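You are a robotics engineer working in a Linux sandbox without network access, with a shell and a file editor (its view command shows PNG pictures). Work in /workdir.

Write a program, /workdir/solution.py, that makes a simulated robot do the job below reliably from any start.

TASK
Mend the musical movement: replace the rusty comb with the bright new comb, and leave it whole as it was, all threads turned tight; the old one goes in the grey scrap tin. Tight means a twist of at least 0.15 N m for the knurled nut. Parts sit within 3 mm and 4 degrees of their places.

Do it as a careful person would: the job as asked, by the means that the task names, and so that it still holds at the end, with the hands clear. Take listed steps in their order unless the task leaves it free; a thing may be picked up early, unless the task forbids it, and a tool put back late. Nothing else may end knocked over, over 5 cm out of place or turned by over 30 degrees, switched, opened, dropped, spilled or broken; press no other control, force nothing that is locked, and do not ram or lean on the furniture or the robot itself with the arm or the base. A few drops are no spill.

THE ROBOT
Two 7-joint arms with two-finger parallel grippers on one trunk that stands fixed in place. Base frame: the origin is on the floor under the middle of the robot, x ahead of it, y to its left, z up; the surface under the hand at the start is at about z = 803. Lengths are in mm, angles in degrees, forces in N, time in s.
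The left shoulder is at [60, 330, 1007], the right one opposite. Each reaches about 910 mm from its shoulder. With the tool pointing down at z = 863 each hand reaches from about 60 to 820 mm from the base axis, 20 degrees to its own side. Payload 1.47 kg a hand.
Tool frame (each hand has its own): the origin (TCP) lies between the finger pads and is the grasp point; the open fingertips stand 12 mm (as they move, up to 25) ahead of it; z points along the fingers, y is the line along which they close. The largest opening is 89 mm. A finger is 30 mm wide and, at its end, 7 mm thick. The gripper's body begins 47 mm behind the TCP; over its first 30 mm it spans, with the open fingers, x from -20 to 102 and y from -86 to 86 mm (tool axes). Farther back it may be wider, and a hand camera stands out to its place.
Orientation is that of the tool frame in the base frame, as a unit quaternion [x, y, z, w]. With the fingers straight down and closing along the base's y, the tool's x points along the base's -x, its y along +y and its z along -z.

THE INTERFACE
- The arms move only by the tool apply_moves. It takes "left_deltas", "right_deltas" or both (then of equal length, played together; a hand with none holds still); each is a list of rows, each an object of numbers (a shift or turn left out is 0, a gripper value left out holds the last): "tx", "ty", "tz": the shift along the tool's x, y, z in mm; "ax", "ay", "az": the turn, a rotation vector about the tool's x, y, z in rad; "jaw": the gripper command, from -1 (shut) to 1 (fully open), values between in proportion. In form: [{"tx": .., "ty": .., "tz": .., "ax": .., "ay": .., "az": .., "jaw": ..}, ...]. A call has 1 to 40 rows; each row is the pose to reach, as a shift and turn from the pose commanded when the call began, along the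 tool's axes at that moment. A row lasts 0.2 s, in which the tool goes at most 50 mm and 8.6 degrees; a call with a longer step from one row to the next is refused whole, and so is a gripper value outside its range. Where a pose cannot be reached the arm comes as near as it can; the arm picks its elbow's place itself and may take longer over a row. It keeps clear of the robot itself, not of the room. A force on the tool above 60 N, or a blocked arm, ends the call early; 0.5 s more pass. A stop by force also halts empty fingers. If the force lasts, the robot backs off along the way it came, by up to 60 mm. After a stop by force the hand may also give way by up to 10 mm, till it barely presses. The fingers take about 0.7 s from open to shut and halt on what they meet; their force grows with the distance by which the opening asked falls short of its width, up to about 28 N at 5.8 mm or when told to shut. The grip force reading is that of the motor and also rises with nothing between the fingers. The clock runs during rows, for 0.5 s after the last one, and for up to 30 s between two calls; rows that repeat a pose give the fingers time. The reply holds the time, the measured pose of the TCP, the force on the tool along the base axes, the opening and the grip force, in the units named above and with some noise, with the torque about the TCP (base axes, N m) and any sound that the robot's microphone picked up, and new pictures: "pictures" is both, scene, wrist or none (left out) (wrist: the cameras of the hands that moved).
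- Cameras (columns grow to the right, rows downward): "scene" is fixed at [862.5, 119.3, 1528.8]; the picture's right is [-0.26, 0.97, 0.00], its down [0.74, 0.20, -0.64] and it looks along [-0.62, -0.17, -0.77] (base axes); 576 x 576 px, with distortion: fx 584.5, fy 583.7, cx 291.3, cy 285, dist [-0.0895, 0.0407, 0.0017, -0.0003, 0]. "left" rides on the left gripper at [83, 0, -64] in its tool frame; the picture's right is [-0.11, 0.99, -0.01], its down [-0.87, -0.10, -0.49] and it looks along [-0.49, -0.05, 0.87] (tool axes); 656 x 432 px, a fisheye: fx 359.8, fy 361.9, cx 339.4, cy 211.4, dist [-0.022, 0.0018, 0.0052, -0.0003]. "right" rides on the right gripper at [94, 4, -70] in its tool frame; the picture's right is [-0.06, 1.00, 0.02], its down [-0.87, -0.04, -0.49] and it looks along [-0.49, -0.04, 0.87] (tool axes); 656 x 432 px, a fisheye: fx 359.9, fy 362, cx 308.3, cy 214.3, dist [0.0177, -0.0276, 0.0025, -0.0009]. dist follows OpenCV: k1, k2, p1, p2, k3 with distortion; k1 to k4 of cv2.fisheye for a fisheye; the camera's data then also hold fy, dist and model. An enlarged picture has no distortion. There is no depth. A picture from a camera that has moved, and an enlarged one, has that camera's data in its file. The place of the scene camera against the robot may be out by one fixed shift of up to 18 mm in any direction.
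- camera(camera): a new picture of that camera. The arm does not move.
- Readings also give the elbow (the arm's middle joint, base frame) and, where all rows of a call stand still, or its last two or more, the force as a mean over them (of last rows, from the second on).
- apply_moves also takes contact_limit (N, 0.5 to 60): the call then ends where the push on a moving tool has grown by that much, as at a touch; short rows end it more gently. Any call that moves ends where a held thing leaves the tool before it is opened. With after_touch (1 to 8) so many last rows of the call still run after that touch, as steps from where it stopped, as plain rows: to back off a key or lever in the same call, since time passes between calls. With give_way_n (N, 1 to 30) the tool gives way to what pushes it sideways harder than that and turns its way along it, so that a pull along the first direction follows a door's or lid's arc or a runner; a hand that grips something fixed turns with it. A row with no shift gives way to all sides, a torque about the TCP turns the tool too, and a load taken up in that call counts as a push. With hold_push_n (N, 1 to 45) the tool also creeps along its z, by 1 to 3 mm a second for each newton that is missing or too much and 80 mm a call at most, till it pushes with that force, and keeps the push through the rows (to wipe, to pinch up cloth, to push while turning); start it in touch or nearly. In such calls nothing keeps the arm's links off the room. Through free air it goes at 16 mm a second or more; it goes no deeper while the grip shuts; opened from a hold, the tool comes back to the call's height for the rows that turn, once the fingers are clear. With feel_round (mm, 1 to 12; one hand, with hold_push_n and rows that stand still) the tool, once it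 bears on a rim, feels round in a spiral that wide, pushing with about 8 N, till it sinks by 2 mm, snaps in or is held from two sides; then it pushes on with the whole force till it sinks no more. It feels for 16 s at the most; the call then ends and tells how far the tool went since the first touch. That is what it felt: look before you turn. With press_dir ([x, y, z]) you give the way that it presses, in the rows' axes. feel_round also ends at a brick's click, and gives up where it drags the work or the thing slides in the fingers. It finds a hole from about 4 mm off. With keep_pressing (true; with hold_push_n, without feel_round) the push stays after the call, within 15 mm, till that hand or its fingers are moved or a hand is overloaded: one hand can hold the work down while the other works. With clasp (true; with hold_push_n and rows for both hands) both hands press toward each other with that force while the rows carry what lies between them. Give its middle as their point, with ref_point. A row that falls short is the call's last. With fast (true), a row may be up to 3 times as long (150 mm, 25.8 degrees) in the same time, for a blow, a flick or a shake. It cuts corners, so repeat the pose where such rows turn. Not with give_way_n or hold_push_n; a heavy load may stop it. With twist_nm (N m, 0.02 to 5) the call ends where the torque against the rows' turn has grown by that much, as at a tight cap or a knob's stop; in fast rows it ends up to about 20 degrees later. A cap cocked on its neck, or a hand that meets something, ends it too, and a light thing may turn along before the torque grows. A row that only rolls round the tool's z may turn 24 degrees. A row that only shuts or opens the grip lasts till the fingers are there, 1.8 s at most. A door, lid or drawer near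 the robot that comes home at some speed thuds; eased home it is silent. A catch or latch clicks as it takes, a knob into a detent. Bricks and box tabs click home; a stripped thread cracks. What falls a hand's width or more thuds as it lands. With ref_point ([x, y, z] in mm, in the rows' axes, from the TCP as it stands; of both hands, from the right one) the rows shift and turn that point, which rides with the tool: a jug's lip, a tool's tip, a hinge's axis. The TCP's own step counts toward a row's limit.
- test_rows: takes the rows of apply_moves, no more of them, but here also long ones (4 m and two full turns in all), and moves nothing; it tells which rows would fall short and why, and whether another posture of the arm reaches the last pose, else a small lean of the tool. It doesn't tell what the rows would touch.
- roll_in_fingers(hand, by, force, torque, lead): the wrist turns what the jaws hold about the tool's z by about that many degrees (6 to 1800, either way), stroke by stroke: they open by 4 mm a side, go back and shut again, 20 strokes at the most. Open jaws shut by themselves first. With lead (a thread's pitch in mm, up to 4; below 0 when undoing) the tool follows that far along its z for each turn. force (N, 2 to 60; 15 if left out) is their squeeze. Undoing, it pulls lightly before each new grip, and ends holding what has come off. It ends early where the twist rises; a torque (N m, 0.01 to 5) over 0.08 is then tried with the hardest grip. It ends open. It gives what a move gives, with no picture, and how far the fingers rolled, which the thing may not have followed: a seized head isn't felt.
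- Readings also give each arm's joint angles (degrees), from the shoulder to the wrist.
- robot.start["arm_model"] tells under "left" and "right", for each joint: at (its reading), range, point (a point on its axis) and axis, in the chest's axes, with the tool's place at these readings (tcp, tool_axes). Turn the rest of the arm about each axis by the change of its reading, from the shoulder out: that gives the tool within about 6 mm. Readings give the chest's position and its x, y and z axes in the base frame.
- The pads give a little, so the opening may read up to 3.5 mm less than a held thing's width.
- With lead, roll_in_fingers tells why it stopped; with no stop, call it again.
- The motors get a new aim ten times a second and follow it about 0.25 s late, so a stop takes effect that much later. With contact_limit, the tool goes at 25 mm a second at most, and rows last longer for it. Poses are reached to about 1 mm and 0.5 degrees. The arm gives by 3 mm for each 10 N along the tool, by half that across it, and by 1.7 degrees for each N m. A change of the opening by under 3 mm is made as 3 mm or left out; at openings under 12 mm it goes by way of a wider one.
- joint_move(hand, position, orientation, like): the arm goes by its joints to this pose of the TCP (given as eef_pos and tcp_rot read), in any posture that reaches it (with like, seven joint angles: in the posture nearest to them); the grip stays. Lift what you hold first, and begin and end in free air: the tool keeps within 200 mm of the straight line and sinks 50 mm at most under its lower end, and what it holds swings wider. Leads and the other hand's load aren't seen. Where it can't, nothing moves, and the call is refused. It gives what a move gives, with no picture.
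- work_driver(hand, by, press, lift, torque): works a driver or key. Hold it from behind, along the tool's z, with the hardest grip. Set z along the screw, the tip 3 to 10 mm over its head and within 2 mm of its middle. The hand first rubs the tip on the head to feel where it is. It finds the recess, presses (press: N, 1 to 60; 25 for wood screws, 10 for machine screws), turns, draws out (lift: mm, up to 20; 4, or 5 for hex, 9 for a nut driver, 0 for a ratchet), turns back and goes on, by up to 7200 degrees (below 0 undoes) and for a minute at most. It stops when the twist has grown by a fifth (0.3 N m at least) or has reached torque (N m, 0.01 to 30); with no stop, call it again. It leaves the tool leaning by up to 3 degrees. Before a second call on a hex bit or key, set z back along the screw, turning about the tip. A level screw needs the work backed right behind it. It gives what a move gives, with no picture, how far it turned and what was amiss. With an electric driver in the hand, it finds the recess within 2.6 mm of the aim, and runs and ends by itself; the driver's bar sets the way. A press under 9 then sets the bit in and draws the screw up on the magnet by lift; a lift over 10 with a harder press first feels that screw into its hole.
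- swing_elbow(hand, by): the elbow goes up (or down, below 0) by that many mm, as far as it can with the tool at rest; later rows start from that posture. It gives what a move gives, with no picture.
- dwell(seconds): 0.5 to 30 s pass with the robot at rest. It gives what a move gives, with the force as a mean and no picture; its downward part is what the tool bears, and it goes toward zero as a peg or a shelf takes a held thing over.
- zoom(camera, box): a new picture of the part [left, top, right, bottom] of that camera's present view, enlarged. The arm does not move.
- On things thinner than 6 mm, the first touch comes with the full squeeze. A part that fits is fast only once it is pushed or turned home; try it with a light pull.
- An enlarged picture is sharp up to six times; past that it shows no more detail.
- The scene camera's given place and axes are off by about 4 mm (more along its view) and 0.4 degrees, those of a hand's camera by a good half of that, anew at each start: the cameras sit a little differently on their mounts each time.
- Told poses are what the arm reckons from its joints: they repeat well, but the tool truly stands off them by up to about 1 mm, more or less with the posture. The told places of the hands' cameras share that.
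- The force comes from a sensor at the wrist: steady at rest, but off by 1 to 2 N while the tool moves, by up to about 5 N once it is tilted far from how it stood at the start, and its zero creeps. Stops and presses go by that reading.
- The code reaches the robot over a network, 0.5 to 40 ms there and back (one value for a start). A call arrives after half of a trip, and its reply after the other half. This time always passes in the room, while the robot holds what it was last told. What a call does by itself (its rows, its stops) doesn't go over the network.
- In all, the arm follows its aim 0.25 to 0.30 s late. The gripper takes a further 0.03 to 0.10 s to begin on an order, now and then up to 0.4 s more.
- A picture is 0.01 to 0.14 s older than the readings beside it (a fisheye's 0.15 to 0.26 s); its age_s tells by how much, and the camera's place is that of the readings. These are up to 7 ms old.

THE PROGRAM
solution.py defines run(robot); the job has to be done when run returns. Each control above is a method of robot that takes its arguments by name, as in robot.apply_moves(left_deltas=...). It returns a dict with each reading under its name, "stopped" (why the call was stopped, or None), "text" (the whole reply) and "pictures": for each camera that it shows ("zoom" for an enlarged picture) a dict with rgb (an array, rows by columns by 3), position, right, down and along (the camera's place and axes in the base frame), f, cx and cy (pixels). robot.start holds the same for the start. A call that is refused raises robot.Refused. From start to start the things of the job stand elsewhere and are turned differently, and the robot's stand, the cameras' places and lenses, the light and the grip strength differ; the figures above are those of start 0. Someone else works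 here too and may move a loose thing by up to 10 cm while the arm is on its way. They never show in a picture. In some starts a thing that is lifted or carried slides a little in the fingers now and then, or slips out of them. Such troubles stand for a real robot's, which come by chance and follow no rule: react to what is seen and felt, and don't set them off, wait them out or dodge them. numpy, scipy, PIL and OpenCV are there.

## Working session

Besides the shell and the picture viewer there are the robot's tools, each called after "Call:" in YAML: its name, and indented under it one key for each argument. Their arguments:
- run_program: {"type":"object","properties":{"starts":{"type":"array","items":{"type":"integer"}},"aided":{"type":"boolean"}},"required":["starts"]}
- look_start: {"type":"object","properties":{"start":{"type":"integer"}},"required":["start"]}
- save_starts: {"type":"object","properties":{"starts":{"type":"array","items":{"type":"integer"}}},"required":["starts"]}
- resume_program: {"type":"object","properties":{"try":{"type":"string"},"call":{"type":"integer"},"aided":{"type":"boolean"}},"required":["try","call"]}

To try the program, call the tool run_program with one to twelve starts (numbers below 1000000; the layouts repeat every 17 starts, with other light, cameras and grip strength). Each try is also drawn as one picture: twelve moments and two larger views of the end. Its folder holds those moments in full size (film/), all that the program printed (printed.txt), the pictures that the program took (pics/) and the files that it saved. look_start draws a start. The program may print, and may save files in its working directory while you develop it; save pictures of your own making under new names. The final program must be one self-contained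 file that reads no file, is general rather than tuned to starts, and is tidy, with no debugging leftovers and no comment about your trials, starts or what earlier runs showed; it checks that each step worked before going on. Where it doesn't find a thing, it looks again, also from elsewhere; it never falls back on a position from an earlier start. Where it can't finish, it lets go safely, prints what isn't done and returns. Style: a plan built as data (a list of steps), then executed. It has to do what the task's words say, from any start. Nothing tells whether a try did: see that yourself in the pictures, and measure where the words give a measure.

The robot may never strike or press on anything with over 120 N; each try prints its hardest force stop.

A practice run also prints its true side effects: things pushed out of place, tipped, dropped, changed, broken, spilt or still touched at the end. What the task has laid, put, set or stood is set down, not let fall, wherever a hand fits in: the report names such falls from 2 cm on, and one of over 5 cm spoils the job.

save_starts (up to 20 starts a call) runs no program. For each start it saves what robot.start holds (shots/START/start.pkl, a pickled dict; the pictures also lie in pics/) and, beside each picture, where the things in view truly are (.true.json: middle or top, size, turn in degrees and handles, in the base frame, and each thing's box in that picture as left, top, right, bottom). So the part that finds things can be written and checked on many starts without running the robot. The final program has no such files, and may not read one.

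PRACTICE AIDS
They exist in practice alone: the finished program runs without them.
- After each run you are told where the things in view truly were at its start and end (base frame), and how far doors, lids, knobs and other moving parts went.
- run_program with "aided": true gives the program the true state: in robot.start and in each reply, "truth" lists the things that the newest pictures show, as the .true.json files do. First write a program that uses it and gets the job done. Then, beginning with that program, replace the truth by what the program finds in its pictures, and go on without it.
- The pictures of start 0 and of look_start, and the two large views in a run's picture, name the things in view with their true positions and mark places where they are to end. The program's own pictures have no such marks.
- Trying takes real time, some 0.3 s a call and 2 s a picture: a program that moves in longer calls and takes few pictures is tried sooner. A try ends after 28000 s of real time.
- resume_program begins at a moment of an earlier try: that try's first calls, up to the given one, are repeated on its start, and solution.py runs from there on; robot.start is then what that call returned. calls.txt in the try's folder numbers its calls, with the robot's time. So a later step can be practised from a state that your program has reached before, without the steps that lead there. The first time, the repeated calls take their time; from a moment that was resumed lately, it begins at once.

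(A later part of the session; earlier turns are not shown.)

Call:
run_program:
  starts: [173,176,178,157,160,161,163,129,120,144]
  aided: true

```text
start 173: the program ran to its end; ended at 1025 s after 386 calls; force stops 0; side effects: none; picture: runs/025_start173/film.png
truly, at the start (base frame, mm): bright new comb middle [357.0, -69.0, 805.0], turned 51.0 degrees; brass clamp bar middle [554.0, -139.0, 854.0], turned -173.0 degrees; clear dust cover middle [557.0, -163.0, 862.0], turned -173.0 degrees; knurled nut middle [581.0, -136.0, 865.0], turned 121.0 degrees; knurled nut middle [528.0, -142.0, 864.0], turned -173.0 degrees; rusty comb middle [555.0, -149.0, 844.0], turned -173.0 degrees; scrap tin top [351.0, -179.0, 803.0], turned 173.0 degrees; plant jug middle [553.0, -383.0, 859.0], turned -75.0 degrees; candle snuffer middle [361.0, -436.0, 818.0], turned 147.0 degrees; lighter trigger middle [381.0, -290.0, 829.0], slid to -0.0 (shut 0.0, open 3.0); long gas lighter middle [351.0, -282.0, 811.0], turned 166.0 degrees; pillar candle middle [360.0, -555.0, 847.0], turned -162.0 degrees; pillar candle middle [277.0, -550.0, 837.0], turned -152.0 degrees; music box crank middle [641.0, -418.0, 823.0], turned to -0.0 degrees (shut 0.0, open 360.0); grey scrap tin middle [351.0, -179.0, 810.0], turned 173.0 degrees; musical movement middle [557.0, -163.0, 834.0], turned -173.0 degrees
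truly, at the end (base frame, mm): bright new comb middle [357.0, -69.0, 805.0], turned 51.0 degrees; brass clamp bar middle [554.0, -139.0, 854.0], turned -173.0 degrees; clear dust cover middle [613.0, -271.0, 847.0], turned -170.0 degrees; knurled nut middle [581.0, -136.0, 865.0], turned 119.0 degrees; knurled nut middle [527.0, -142.0, 864.0], turned -173.0 degrees; rusty comb middle [555.0, -149.0, 844.0], turned -173.0 degrees; scrap tin top [351.0, -179.0, 803.0], turned 173.0 degrees; pillar candle middle [360.0, -555.0, 847.0], turned -162.0 degrees; pillar candle middle [277.0, -550.0, 837.0], turned -152.0 degrees; candle snuffer middle [361.0, -436.0, 818.0], turned 147.0 degrees; lighter trigger middle [381.0, -290.0, 829.0], slid to -0.0 (shut 0.0, open 3.0); long gas lighter middle [351.0, -282.0, 811.0], turned 166.0 degrees; plant jug middle [553.0, -384.0, 859.0], turned -74.0 degrees; grey scrap tin middle [351.0, -179.0, 810.0], turned 173.0 degrees
truly, parts that move: lighter trigger slides from 0 (shut) to 3 (open) mm: -0 at the start, -0 to -0 on the way, -0 at the end; music box crank turns from 0 (shut) to 360 (open) degrees: -0 at the start, -0 to -0 on the way, -0 at the end; music box lid turns from 0 (shut) to 100 (open) degrees: -0 at the start, -0 to -0 on the way, -0 at the end; typewriter stop key slides from 0 (shut) to 12 (open) mm: -0 at the start, -0 to -0 on the way, -0 at the end; typewriter comma key slides from 0 (shut) to 12 (open) mm: -0 at the start, -0 to -0 on the way, -0 at the end; typewriter P key slides from 0 (shut) to 12 (open) mm: -0 at the start, -0 to -0 on the way, -0 at the end; typewriter L key slides from 0 (shut) to 12 (open) mm: -0 at the start, -0 to -0 on the way, -0 at the end
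take off the cover: the cover slipped out of the fingers
take off the cover: the cover is not to be seen
take off the cover: the cover is not to be seen
take off the cover: the cover is not to be seen
take off the cover: the cover is not to be seen
Not done: take off the cover; undo the first nut; set the first nut aside; undo the second nut; set the second nut aside; take off the clamp bar; put the rusty comb in the tin; fit the new comb; put the clamp bar back; put the second nut on its stud; tighten the second nut; put the first nut on its stud; tighten the first nut; put the cover back; take the hands away

start 176: the program ran to its end; ended at 565 s after 267 calls; force stops 0; side effects: none; picture: runs/025_start176/film.png
truly, at the start (base frame, mm): bright new comb middle [373.0, 141.0, 803.0], turned -92.0 degrees; brass clamp bar middle [571.0, 115.0, 853.0], turned -158.0 degrees; clear dust cover middle [580.0, 92.0, 861.0], turned -158.0 degrees; knurled nut middle [596.0, 125.0, 865.0], turned -167.0 degrees; knurled nut middle [545.0, 105.0, 864.0], turned 68.0 degrees; rusty comb middle [574.0, 105.0, 843.0], turned -158.0 degrees; scrap tin top [385.0, 13.0, 801.0], turned 175.0 degrees; lighter trigger middle [437.0, -72.0, 827.0], slid to -0.0 (shut 0.0, open 3.0); long gas lighter middle [406.0, -79.0, 809.0], turned -168.0 degrees; grey scrap tin middle [385.0, 13.0, 808.0], turned 175.0 degrees; candle snuffer middle [475.0, -221.0, 816.0], turned -158.0 degrees; plant jug middle [605.0, -67.0, 857.0], turned -99.0 degrees; musical movement middle [580.0, 92.0, 832.0], turned -158.0 degrees; pillar candle middle [530.0, -296.0, 851.0], turned -155.0 degrees; music box crank middle [679.0, -208.0, 821.0], turned to -0.0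 degrees (shut 0.0, open 360.0); pillar candle middle [442.0, -428.0, 832.0], turned -133.0 degrees
truly, at the end (base frame, mm): bright new comb middle [322.0, 153.0, 803.0], turned 134.0 degrees; brass clamp bar middle [709.0, 186.0, 801.0], turned 179.0 degrees; clear dust cover middle [756.0, 60.0, 839.0], turned -118.0 degrees; knurled nut middle [432.0, -162.0, 804.0], turned -155.0 degrees; knurled nut middle [433.0, 110.0, 804.0], turned -169.0 degrees; rusty comb middle [387.0, 12.0, 807.0], turned -5.0 degrees; scrap tin top [385.0, 13.0, 801.0], turned 175.0 degrees; grey scrap tin middle [385.0, 13.0, 808.0], turned 175.0 degrees; lighter trigger middle [437.0, -72.0, 827.0], slid to -0.0 (shut 0.0, open 3.0); long gas lighter middle [406.0, -79.0, 809.0], turned -168.0 degrees; musical movement middle [579.0, 91.0, 832.0], turned -158.0 degrees; plant jug middle [605.0, -67.0, 857.0], turned -99.0 degrees; pillar candle middle [442.0, -428.0, 832.0], turned -133.0 degrees; pillar candle middle [530.0, -296.0, 851.0], turned -155.0 degrees; candle snuffer middle [475.0, -221.0, 816.0], turned -158.0 degrees
truly, parts that move: lighter trigger slides from 0 (shut) to 3 (open) mm: -0 at the start, -0 to -0 on the way, -0 at the end; music box crank turns from 0 (shut) to 360 (open) degrees: -0 at the start, -0 to -0 on the way, -0 at the end; music box lid turns from 0 (shut) to 100 (open) degrees: -0 at the start, -0 to -0 on the way, -0 at the end; typewriter space bar slides from 0 (shut) to 10 (open) mm: -0 at the start, -0 to -0 on the way, -0 at the end
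take off the cover: the cover slipped out of the fingers
fit the new comb: the new comb slipped out of the fingers
fit the new comb: the left arm was stopped: the arm fell short
fit the new comb: the left arm was stopped: the arm fell short
fit the new comb: the left arm was stopped: the arm fell short
fit the new comb: the left arm was stopped: the arm fell short
let go: the left arm was stopped: the arm fell short
let go: the left arm was stopped: the arm fell short
let go: the left arm was stopped: the arm fell short
let go: the left arm was stopped: the arm fell short
let go: the left arm was stopped: the arm fell short
Not done: fit the new comb; put the clamp bar back; put the second nut on its stud; tighten the second nut; put the first nut on its stud; tighten the first nut; put the cover back; take the hands away

start 178: the program ran to its end; ended at 215 s after 79 calls; force stops 0; side effects: none; picture: runs/025_start178/film.png
truly, at the start (base frame, mm): bright new comb middle [448.0, 48.0, 813.0], turned 7.0 degrees; brass clamp bar middle [675.0, 58.0, 862.0], turned -156.0 degrees; clear dust cover middle [685.0, 36.0, 871.0], turned -156.0 degrees; knurled nut middle [700.0, 69.0, 873.0], turned -156.0 degrees; knurled nut middle [651.0, 47.0, 873.0], turned 174.0 degrees; rusty comb middle [679.0, 49.0, 853.0], turned -156.0 degrees; scrap tin top [506.0, -73.0, 811.0], turned -171.0 degrees; lighter trigger middle [521.0, -193.0, 837.0], slid to -0.0 (shut 0.0, open 3.0); grey scrap tin middle [506.0, -73.0, 818.0], turned -171.0 degrees; long gas lighter middle [489.0, -198.0, 819.0], turned -170.0 degrees
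truly, at the end (base frame, mm): bright new comb middle [448.0, 48.0, 813.0], turned 7.0 degrees; brass clamp bar middle [675.0, 58.0, 862.0], turned -156.0 degrees; clear dust cover middle [687.0, 32.0, 875.0], turned -150.0 degrees; knurled nut middle [700.0, 69.0, 873.0], turned -156.0 degrees; knurled nut middle [651.0, 47.0, 873.0], turned 174.0 degrees; rusty comb middle [679.0, 49.0, 853.0], turned -156.0 degrees; scrap tin top [506.0, -73.0, 811.0], turned -171.0 degrees; lighter trigger middle [521.0, -193.0, 837.0], slid to -0.0 (shut 0.0, open 3.0)
truly, parts that move: lighter trigger slides from 0 (shut) to 3 (open) mm: -0 at the start, -0 to -0 on the way, -0 at the end; music box crank turns from 0 (shut) to 360 (open) degrees: -0 at the start, -0 to -0 on the way, -0 at the end; music box lid turns from 0 (shut) to 100 (open) degrees: -0 at the start, -0 to -0 on the way, -0 at the end
take off the cover: the cover slipped out of the fingers
take off the cover: no place for the cover is within reach
take off the cover: no place for the cover is within reach
take off the cover: no place for the cover is within reach
take off the cover: no place for the cover is within reach
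let go: no place for the cover is within reach
Not done: take off the cover; undo the first nut; set the first nut aside; undo the second nut; set the second nut aside; take off the clamp bar; put the rusty comb in the tin; fit the new comb; put the clamp bar back; put the second nut on its stud; tighten the second nut; put the first nut on its stud; tighten the first nut; put the cover back; take the hands away

start 157: the program ran to its end; ended at 985 s after 373 calls; force stops 0; side effects: none; picture: runs/025_start157/film.png
truly, at the start (base frame, mm): bright new comb middle [636.0, -98.0, 801.0], turned 4.0 degrees; brass clamp bar middle [597.0, -190.0, 851.0], turned 152.0 degrees; clear dust cover middle [586.0, -211.0, 860.0], turned 152.0 degrees; knurled nut middle [622.0, -202.0, 863.0], turned 38.0 degrees; knurled nut middle [573.0, -177.0, 861.0], turned 152.0 degrees; rusty comb middle [592.0, -199.0, 841.0], turned 152.0 degrees; scrap tin top [374.0, -134.0, 798.0], turned 169.0 degrees; lighter trigger middle [383.0, -301.0, 825.0], slid to -0.0 (shut 0.0, open 3.0); long gas lighter middle [352.0, -295.0, 807.0], turned 168.0 degrees; grey scrap tin middle [374.0, -134.0, 805.0], turned 169.0 degrees; candle snuffer middle [381.0, -403.0, 812.0], turned 141.0 degrees; plant jug middle [540.0, -418.0, 855.0], turned -115.0 degrees; musical movement middle [586.0, -211.0, 830.0], turned 152.0 degrees; pillar candle middle [361.0, -545.0, 845.0], turned 143.0 degrees; music box crank middle [580.0, -478.0, 818.0], turned to -0.0 degrees (shut 0.0, open 360.0); pillar candle middle [250.0, -592.0, 828.0], turned 141.0 degrees
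truly, at the end (base frame, mm): bright new comb middle [636.0, -97.0, 801.0], turned 4.0 degrees; brass clamp bar middle [597.0, -190.0, 851.0], turned 152.0 degrees; clear dust cover middle [698.0, -174.0, 855.0], turned 144.0 degrees; knurled nut middle [621.0, -203.0, 863.0], turned 37.0 degrees; knurled nut middle [573.0, -177.0, 861.0], turned 152.0 degrees; rusty comb middle [592.0, -199.0, 841.0], turned 152.0 degrees; scrap tin top [374.0, -134.0, 798.0], turned 169.0 degrees; pillar candle middle [361.0, -545.0, 845.0], turned 143.0 degrees; lighter trigger middle [383.0, -301.0, 825.0], slid to -0.0 (shut 0.0, open 3.0); candle snuffer middle [381.0, -403.0, 812.0], turned 141.0 degrees; pillar candle middle [250.0, -592.0, 828.0], turned 141.0 degrees; long gas lighter middle [352.0, -295.0, 807.0], turned 168.0 degrees; plant jug middle [540.0, -418.0, 855.0], turned -115.0 degrees; music box crank middle [580.0, -478.0, 818.0], turned to -0.0 degrees (shut 0.0, open 360.0)
truly, parts that move: lighter trigger slides from 0 (shut) to 3 (open) mm: -0 at the start, -0 to -0 on the way, -0 at the end; music box crank turns from 0 (shut) to 360 (open) degrees: -0 at the start, -0 to -0 on the way, -0 at the end; music box lid turns from 0 (shut) to 100 (open) degrees: -0 at the start, -0 to -0 on the way, -0 at the end; typewriter carriage slides from 0 (shut) to 137 (open) mm: 0 at the start, 0 to 0 on the way, 0 at the end; typewriter 0 key slides from 0 (shut) to 12 (open) mm: -0 at the start, -0 to -0 on the way, -0 at the end; typewriter P key slides from 0 (shut) to 12 (open) mm: -0 at the start, -0 to -0 on the way, -0 at the end; typewriter 9 key slides from 0 (shut) to 12 (open) mm: -0 at the start, -0 to -0 on the way, -0 at the end; typewriter O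 key slides from 0 (shut) to 12 (open) mm: -0 at the start, -0 to -0 on the way, -0 at the end
take off the cover: the cover slipped out of the fingers
take off the cover: the cover is not to be seen
take off the cover: the cover is not to be seen
take off the cover: the cover is not to be seen
take off the cover: the cover is not to be seen
Not done: take off the cover; undo the first nut; set the first nut aside; undo the second nut; set the second nut aside; take off the clamp bar; put the rusty comb in the tin; fit the new comb; put the clamp bar back; put the second nut on its stud; tighten the second nut; put the first nut on its stud; tighten the first nut; put the cover back; take the hands away

start 160: the program ran to its end; ended at 1722 s after 688 calls; force stops 0; side effects: none; picture: runs/025_start160/film.png
truly, at the start (base frame, mm): bright new comb middle [508.0, -32.0, 806.0], turned -118.0 degrees; brass clamp bar middle [643.0, 76.0, 856.0], turned -113.0 degrees; clear dust cover middle [666.0, 67.0, 865.0], turned -113.0 degrees; knurled nut middle [654.0, 102.0, 867.0], turned -180.0 degrees; knurled nut middle [633.0, 51.0, 867.0], turned -113.0 degrees; rusty comb middle [652.0, 73.0, 846.0], turned -113.0 degrees; scrap tin top [587.0, -126.0, 804.0], turned 46.0 degrees; grey scrap tin middle [587.0, -126.0, 811.0], turned 46.0 degrees; musical movement middle [666.0, 67.0, 836.0], turned -113.0 degrees
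truly, at the end (base frame, mm): bright new comb middle [527.0, -43.0, 843.0], turned -130.0 degrees; brass clamp bar middle [705.0, 199.0, 804.0], turned -17.0 degrees; clear dust cover middle [828.0, 241.0, 843.0], turned -125.0 degrees; knurled nut middle [469.0, -101.0, 807.0], turned -152.0 degrees; knurled nut middle [714.0, 256.0, 807.0], turned 4.0 degrees; rusty comb middle [584.0, -122.0, 810.0], turned -137.0 degrees; scrap tin top [591.0, -132.0, 804.0], turned 42.0 degrees
truly, parts that move: music box crank turns from 0 (shut) to 360 (open) degrees: -0 at the start, -0 to -0 on the way, -0 at the end; music box lid turns from 0 (shut) to 100 (open) degrees: -0 at the start, -0 to -0 on the way, -0 at the end; lighter trigger slides from 0 (shut) to 3 (open) mm: -0 at the start, -0 to -0 on the way, -0 at the end; typewriter stop key slides from 0 (shut) to 12 (open) mm: -0 at the start, -0 to -0 on the way, -0 at the end; typewriter comma key slides from 0 (shut) to 12 (open) mm: -0 at the start, -0 to -0 on the way, -0 at the end; typewriter L key slides from 0 (shut) to 12 (open) mm: -0 at the start, -0 to -0 on the way, -0 at the end; typewriter M key slides from 0 (shut) to 12 (open) mm: -0 at the start, -0 to -0 on the way, -0 at the end
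take off the clamp bar: the clamp bar slipped out of the fingers
put the rusty comb in the tin: the rusty comb slipped out of the fingers
fit the new comb: the new comb slipped out of the fingers
fit the new comb: the fingers did not close on the new comb
fit the new comb: the new comb is not to be seen
fit the new comb: the fingers did not close on the new comb
fit the new comb: the new comb is not to be seen
Not done: fit the new comb; put the clamp bar back; put the second nut on its stud; tighten the second nut; put the first nut on its stud; tighten the first nut; put the cover back; take the hands away

start 161: the program ran to its end; ended at 1958 s after 769 calls; force stops 0; side effects: new comb on the floor; picture: runs/025_start161/film.png
truly, at the start (base frame, mm): bright new comb middle [448.0, 48.0, 813.0], turned 7.0 degrees; brass clamp bar middle [675.0, 58.0, 862.0], turned -156.0 degrees; clear dust cover middle [685.0, 36.0, 871.0], turned -156.0 degrees; knurled nut middle [700.0, 69.0, 873.0], turned -156.0 degrees; knurled nut middle [651.0, 47.0, 873.0], turned 174.0 degrees; rusty comb middle [679.0, 49.0, 853.0], turned -156.0 degrees; scrap tin top [506.0, -73.0, 811.0], turned -171.0 degrees; lighter trigger middle [521.0, -193.0, 837.0], slid to -0.0 (shut 0.0, open 3.0); grey scrap tin middle [506.0, -73.0, 818.0], turned -171.0 degrees; long gas lighter middle [489.0, -198.0, 819.0], turned -170.0 degrees; candle snuffer middle [614.0, -303.0, 824.0], turned -156.0 degrees; musical movement middle [685.0, 36.0, 842.0], turned -156.0 degrees; pillar candle middle [655.0, -383.0, 860.0], turned -142.0 degrees
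truly, at the end (base frame, mm): bright new comb middle [367.0, 31.0, 13.0], turned -73.0 degrees; brass clamp bar middle [612.0, 124.0, 811.0], turned 174.0 degrees; clear dust cover middle [870.0, 96.0, 849.0], turned -156.0 degrees; knurled nut middle [535.0, 12.0, 814.0], turned -66.0 degrees; knurled nut middle [528.0, 78.0, 814.0], turned 20.0 degrees; rusty comb middle [508.0, -77.0, 817.0], turned -171.0 degrees; scrap tin top [506.0, -73.0, 811.0], turned -171.0 degrees; lighter trigger middle [521.0, -193.0, 837.0], slid to -0.0 (shut 0.0, open 3.0)
truly, parts that move: lighter trigger slides from 0 (shut) to 3 (open) mm: -0 at the start, -0 to -0 on the way, -0 at the end; music box crank turns from 0 (shut) to 360 (open) degrees: -0 at the start, -0 to -0 on the way, -0 at the end; music box lid turns from 0 (shut) to 100 (open) degrees: -0 at the start, -0 to -0 on the way, -0 at the end; typewriter space bar slides from 0 (shut) to 10 (open) mm: -0 at the start, -0 to -0 on the way, -0 at the end
take off the cover: the cover slipped out of the fingers
set the second nut aside: the second nut slipped out of the fingers
fit the new comb: the new comb slipped out of the fingers
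fit the new comb: the new comb is not to be seen
fit the new comb: the new comb is not to be seen
fit the new comb: the new comb is not to be seen
fit the new comb: the new comb is not to be seen
Not done: fit the new comb; put the clamp bar back; put the second nut on its stud; tighten the second nut; put the first nut on its stud; tighten the first nut; put the cover back; take the hands away

start 163: the program ran to its end; ended at 1586 s after 629 calls; force stops 0; side effects: none; picture: runs/025_start163/film.png
truly, at the start (base frame, mm): bright new comb middle [413.0, -7.0, 805.0], turned 157.0 degrees; brass clamp bar middle [563.0, -53.0, 853.0], turned 165.0 degrees; clear dust cover middle [557.0, -76.0, 861.0], turned 165.0 degrees; knurled nut middle [588.0, -60.0, 864.0], turned -91.0 degrees; knurled nut middle [537.0, -47.0, 864.0], turned -33.0 degrees; rusty comb middle [560.0, -63.0, 843.0], turned 165.0 degrees; scrap tin top [362.0, -106.0, 803.0], turned 169.0 degrees; lighter trigger middle [381.0, -238.0, 830.0], slid to -0.0 (shut 0.0, open 3.0); long gas lighter middle [351.0, -228.0, 812.0], turned 162.0 degrees; plant jug middle [546.0, -282.0, 860.0], turned -108.0 degrees; candle snuffer middle [358.0, -334.0, 819.0], turned 162.0 degrees; grey scrap tin middle [362.0, -106.0, 810.0], turned 169.0 degrees; pillar candle middle [407.0, -431.0, 850.0], turned 144.0 degrees; musical movement middle [557.0, -76.0, 833.0], turned 165.0 degrees; pillar candle middle [284.0, -477.0, 834.0], turned 132.0 degrees; music box crank middle [589.0, -438.0, 824.0], turned to -0.0 degrees (shut 0.0, open 360.0)
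truly, at the end (base frame, mm): bright new comb middle [469.0, 30.0, 820.0], turned 176.0 degrees; brass clamp bar middle [654.0, -6.0, 803.0], turned 166.0 degrees; clear dust cover middle [744.0, -142.0, 840.0], turned 165.0 degrees; knurled nut middle [666.0, -38.0, 810.0], turned 177.0 degrees; knurled nut middle [577.0, 12.0, 806.0], turned -165.0 degrees; rusty comb middle [362.0, -109.0, 809.0], turned 173.0 degrees; scrap tin top [362.0, -106.0, 803.0], turned 169.0 degrees; pillar candle middle [407.0, -431.0, 850.0], turned 144.0 degrees; pillar candle middle [284.0, -477.0, 834.0], turned 132.0 degrees; candle snuffer middle [358.0, -334.0, 819.0], turned 162.0 degrees; lighter trigger middle [381.0, -238.0, 830.0], slid to -0.0 (shut 0.0, open 3.0); long gas lighter middle [351.0, -228.0, 812.0], turned 162.0 degrees; plant jug middle [546.0, -282.0, 860.0], turned -108.0 degrees; music box crank middle [589.0, -438.0, 824.0], turned to -0.0 degrees (shut 0.0, open 360.0)
truly, parts that move: lighter trigger slides from 0 (shut) to 3 (open) mm: -0 at the start, -0 to -0 on the way, -0 at the end; music box crank turns from 0 (shut) to 360 (open) degrees: -0 at the start, -0 to -0 on the way, -0 at the end; music box lid turns from 0 (shut) to 100 (open) degrees: -0 at the start, -0 to -0 on the way, -0 at the end; typewriter stop key slides from 0 (shut) to 11 (open) mm: -0 at the start, -0 to -0 on the way, -0 at the end; typewriter comma key slides from 0 (shut) to 11 (open) mm: -0 at the start, -0 to -0 on the way, -0 at the end; typewriter L key slides from 0 (shut) to 11 (open) mm: -0 at the start, -0 to -0 on the way, -0 at the end; typewriter M key slides from 0 (shut) to 11 (open) mm: -0 at the start, -0 to -0 on the way, -0 at the end; typewriter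 P key slides from 0 (shut) to 11 (open) mm: -0 at the start, -0 to -0 on the way, -0 at the end
set the second nut aside: the second nut slipped out of the fingers
fit the new comb: the new comb slipped out of the fingers
fit the new comb: the new comb is not to be seen
fit the new comb: the new comb is not to be seen
fit the new comb: the new comb is not to be seen
fit the new comb: the right arm was stopped: the arm fell short
Not done: fit the new comb; put the clamp bar back; put the second nut on its stud; tighten the second nut; put the first nut on its stud; tighten the first nut; put the cover back; take the hands away

start 129: the program ran to its end; ended at 709 s after 322 calls; force stops 0; side effects: movement nut0 on the floor; picture: runs/025_start129/film.png
truly, at the start (base frame, mm): bright new comb middle [413.0, -7.0, 805.0], turned 157.0 degrees; brass clamp bar middle [563.0, -53.0, 853.0], turned 165.0 degrees; clear dust cover middle [557.0, -76.0, 861.0], turned 165.0 degrees; knurled nut middle [588.0, -60.0, 864.0], turned -91.0 degrees; knurled nut middle [537.0, -47.0, 864.0], turned -33.0 degrees; rusty comb middle [560.0, -63.0, 843.0], turned 165.0 degrees; scrap tin top [362.0, -106.0, 803.0], turned 169.0 degrees; lighter trigger middle [381.0, -238.0, 830.0], slid to -0.0 (shut 0.0, open 3.0); long gas lighter middle [351.0, -228.0, 812.0], turned 162.0 degrees; plant jug middle [546.0, -282.0, 860.0], turned -108.0 degrees; grey scrap tin middle [362.0, -106.0, 810.0], turned 169.0 degrees; candle snuffer middle [358.0, -334.0, 819.0], turned 162.0 degrees; musical movement middle [557.0, -76.0, 833.0], turned 165.0 degrees; pillar candle middle [407.0, -431.0, 850.0], turned 144.0 degrees; music box crank middle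 [589.0, -438.0, 824.0], turned to -0.0 degrees (shut 0.0, open 360.0); music box lid middle [695.0, -381.0, 879.0], turned to -0.0 degrees (shut 0.0, open 100.0)
truly, at the end (base frame, mm): bright new comb middle [413.0, -7.0, 805.0], turned 157.0 degrees; brass clamp bar middle [567.0, -55.0, 853.0], turned 165.0 degrees; clear dust cover middle [743.0, -144.0, 840.0], turned 163.0 degrees; knurled nut middle [204.0, -109.0, 11.0], turned 154.0 degrees; knurled nut middle [334.0, 30.0, 806.0], turned 151.0 degrees; rusty comb middle [565.0, -64.0, 843.0], turned 165.0 degrees; scrap tin top [362.0, -106.0, 803.0], turned 169.0 degrees; pillar candle middle [407.0, -431.0, 850.0], turned 144.0 degrees; pillar candle middle [284.0, -477.0, 834.0], turned 132.0 degrees; candle snuffer middle [358.0, -334.0, 819.0], turned 162.0 degrees; lighter trigger middle [381.0, -238.0, 830.0], slid to -0.0 (shut 0.0, open 3.0); long gas lighter middle [351.0, -228.0, 812.0], turned 162.0 degrees; plant jug middle [546.0, -282.0, 860.0], turned -108.0 degrees; music box crank middle [589.0, -438.0, 824.0], turned to -0.0 degrees (shut 0.0, open 360.0)
truly, parts that move: lighter trigger slides from 0 (shut) to 3 (open) mm: -0 at the start, -0 to -0 on the way, -0 at the end; music box crank turns from 0 (shut) to 360 (open) degrees: -0 at the start, -0 to -0 on the way, -0 at the end; music box lid turns from 0 (shut) to 100 (open) degrees: -0 at the start, -0 to -0 on the way, -0 at the end; typewriter stop key slides from 0 (shut) to 11 (open) mm: -0 at the start, -0 to -0 on the way, -0 at the end; typewriter comma key slides from 0 (shut) to 11 (open) mm: -0 at the start, -0 to -0 on the way, -0 at the end; typewriter L key slides from 0 (shut) to 11 (open) mm: -0 at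 the start, -0 to -0 on the way, -0 at the end; typewriter M key slides from 0 (shut) to 11 (open) mm: -0 at the start, -0 to -0 on the way, -0 at the end; typewriter P key slides from 0 (shut) to 11 (open) mm: -0 at the start, -0 to -0 on the way, -0 at the end
set the first nut aside: the first nut slipped out of the fingers
set the first nut aside: the first nut slipped out of the fingers
set the second nut aside: the second nut slipped out of the fingers
set the second nut aside: the fingers did not close on the second nut
set the second nut aside: the second nut lies where the fingers cannot take it
set the second nut aside: the second nut lies where the fingers cannot take it
set the second nut aside: the second nut lies where the fingers cannot take it
Not done: set the second nut aside; take off the clamp bar; put the rusty comb in the tin; fit the new comb; put the clamp bar back; put the second nut on its stud; tighten the second nut; put the first nut on its stud; tighten the first nut; put the cover back; take the hands away

start 120: the program ran to its end; ended at 1000 s after 389 calls; force stops 0; side effects: none; picture: runs/025_start120/film.png
truly, at the start (base frame, mm): bright new comb middle [590.0, -138.0, 806.0], turned 130.0 degrees; brass clamp bar middle [597.0, 102.0, 856.0], turned -78.0 degrees; clear dust cover middle [621.0, 107.0, 865.0], turned -78.0 degrees; knurled nut middle [591.0, 129.0, 867.0], turned -78.0 degrees; knurled nut middle [603.0, 75.0, 868.0], turned -1.0 degrees; rusty comb middle [607.0, 104.0, 846.0], turned -78.0 degrees; scrap tin top [683.0, -64.0, 804.0], turned -80.0 degrees; grey scrap tin middle [683.0, -64.0, 811.0], turned -80.0 degrees; musical movement middle [621.0, 107.0, 836.0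], turned -78.0 degrees
truly, at the end (base frame, mm): bright new comb middle [590.0, -138.0, 806.0], turned 130.0 degrees; brass clamp bar middle [597.0, 102.0, 856.0], turned -78.0 degrees; clear dust cover middle [662.0, 261.0, 876.0], turned -75.0 degrees; knurled nut middle [591.0, 129.0, 867.0], turned -78.0 degrees; knurled nut middle [603.0, 75.0, 868.0], turned -1.0 degrees; rusty comb middle [607.0, 104.0, 846.0], turned -78.0 degrees; scrap tin top [683.0, -64.0, 804.0], turned -80.0 degrees
truly, parts that move: music box lid turns from 0 (shut) to 100 (open) degrees: -0 at the start, -0 to -0 on the way, -0 at the end; lighter trigger slides from 0 (shut) to 3 (open) mm: -0 at the start, -0 to -0 on the way, -0 at the end; music box crank turns from 0 (shut) to 360 (open) degrees: -0 at the start, -0 to -0 on the way, 0 at the end; typewriter stop key slides from 0 (shut) to 11 (open) mm: -0 at the start, -0 to -0 on the way, -0 at the end; typewriter P key slides from 0 (shut) to 11 (open) mm: -0 at the start, -0 to -0 on the way, -0 at the end; typewriter L key slides from 0 (shut) to 11 (open) mm: -0 at the start, -0 to -0 on the way, -0 at the end; typewriter 0 key slides from 0 (shut) to 11 (open) mm: -0 at the start, -0 to -0 on the way, -0 at the end; typewriter comma key slides from 0 (shut) to 11 (open) mm: -0 at the start, -0 to -0 on the way, -0 at the end
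take off the cover: the cover slipped out of the fingers
take off the cover: the cover is not to be seen
take off the cover: the cover is not to be seen
take off the cover: the cover is not to be seen
take off the cover: the cover is not to be seen
Not done: take off the cover; undo the first nut; set the first nut aside; undo the second nut; set the second nut aside; take off the clamp bar; put the rusty comb in the tin; fit the new comb; put the clamp bar back; put the second nut on its stud; tighten the second nut; put the first nut on its stud; tighten the first nut; put the cover back; take the hands away

start 144: the program ran to its end; ended at 953 s after 457 calls; force stops 0; side effects: none; picture: runs/025_start144/film.png
truly, at the start (base frame, mm): bright new comb middle [448.0, 48.0, 813.0], turned 7.0 degrees; brass clamp bar middle [675.0, 58.0, 862.0], turned -156.0 degrees; clear dust cover middle [685.0, 36.0, 871.0], turned -156.0 degrees; knurled nut middle [700.0, 69.0, 873.0], turned -156.0 degrees; knurled nut middle [651.0, 47.0, 873.0], turned 174.0 degrees; rusty comb middle [679.0, 49.0, 853.0], turned -156.0 degrees; scrap tin top [506.0, -73.0, 811.0], turned -171.0 degrees; lighter trigger middle [521.0, -193.0, 837.0], slid to -0.0 (shut 0.0, open 3.0); grey scrap tin middle [506.0, -73.0, 818.0], turned -171.0 degrees; long gas lighter middle [489.0, -198.0, 819.0], turned -170.0 degrees
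truly, at the end (base frame, mm): bright new comb middle [670.0, 54.0, 853.0], turned -157.0 degrees; brass clamp bar middle [666.0, 63.0, 862.0], turned -157.0 degrees; clear dust cover middle [885.0, 59.0, 849.0], turned -90.0 degrees; knurled nut middle [550.0, 17.0, 814.0], turned -117.0 degrees; knurled nut middle [533.0, 36.0, 814.0], turned 147.0 degrees; rusty comb middle [506.0, -73.0, 817.0], turned -171.0 degrees; scrap tin top [506.0, -73.0, 811.0], turned -171.0 degrees; lighter trigger middle [521.0, -193.0, 837.0], slid to -0.0 (shut 0.0, open 3.0)
truly, parts that move: lighter trigger slides from 0 (shut) to 3 (open) mm: -0 at the start, -0 to -0 on the way, -0 at the end; music box crank turns from 0 (shut) to 360 (open) degrees: -0 at the start, -0 to -0 on the way, -0 at the end; music box lid turns from 0 (shut) to 100 (open) degrees: -0 at the start, -0 to -0 on the way, -0 at the end
take off the cover: the cover slipped out of the fingers
set the first nut aside: the first nut slipped out of the fingers
take off the clamp bar: the clamp bar slipped out of the fingers
put the second nut on its stud: the second nut slipped out of the fingers
put the second nut on its stud: the fingers met something on their way to the second nut
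put the second nut on its stud: the fingers met something on their way to the second nut
put the second nut on its stud: the fingers met something on their way to the second nut
put the second nut on its stud: the fingers met something on their way to the second nut
Not done: put the second nut on its stud; tighten the second nut; put the first nut on its stud; tighten the first nut; put the cover back; take the hands away
```

```bash
cd /workdir/dev; wc -l parts/*.py; ls ../runs | tail -15
```

```text
  145 parts/10_geometry.py
  166 parts/30_camera.py
  227 parts/35_arm.py
  152 parts/40_things.py
   86 parts/50_table.py
  308 parts/60_bench.py
  168 parts/70_reach.py
  498 parts/80_mender.py
   48 parts/90_plan.py
 1798 total
021_start180
021_start181
022_start179
023_start179
024_start179
025_start120
025_start129
025_start144
025_start157
025_start160
025_start161
025_start163
025_start173
025_start176
025_start178
```

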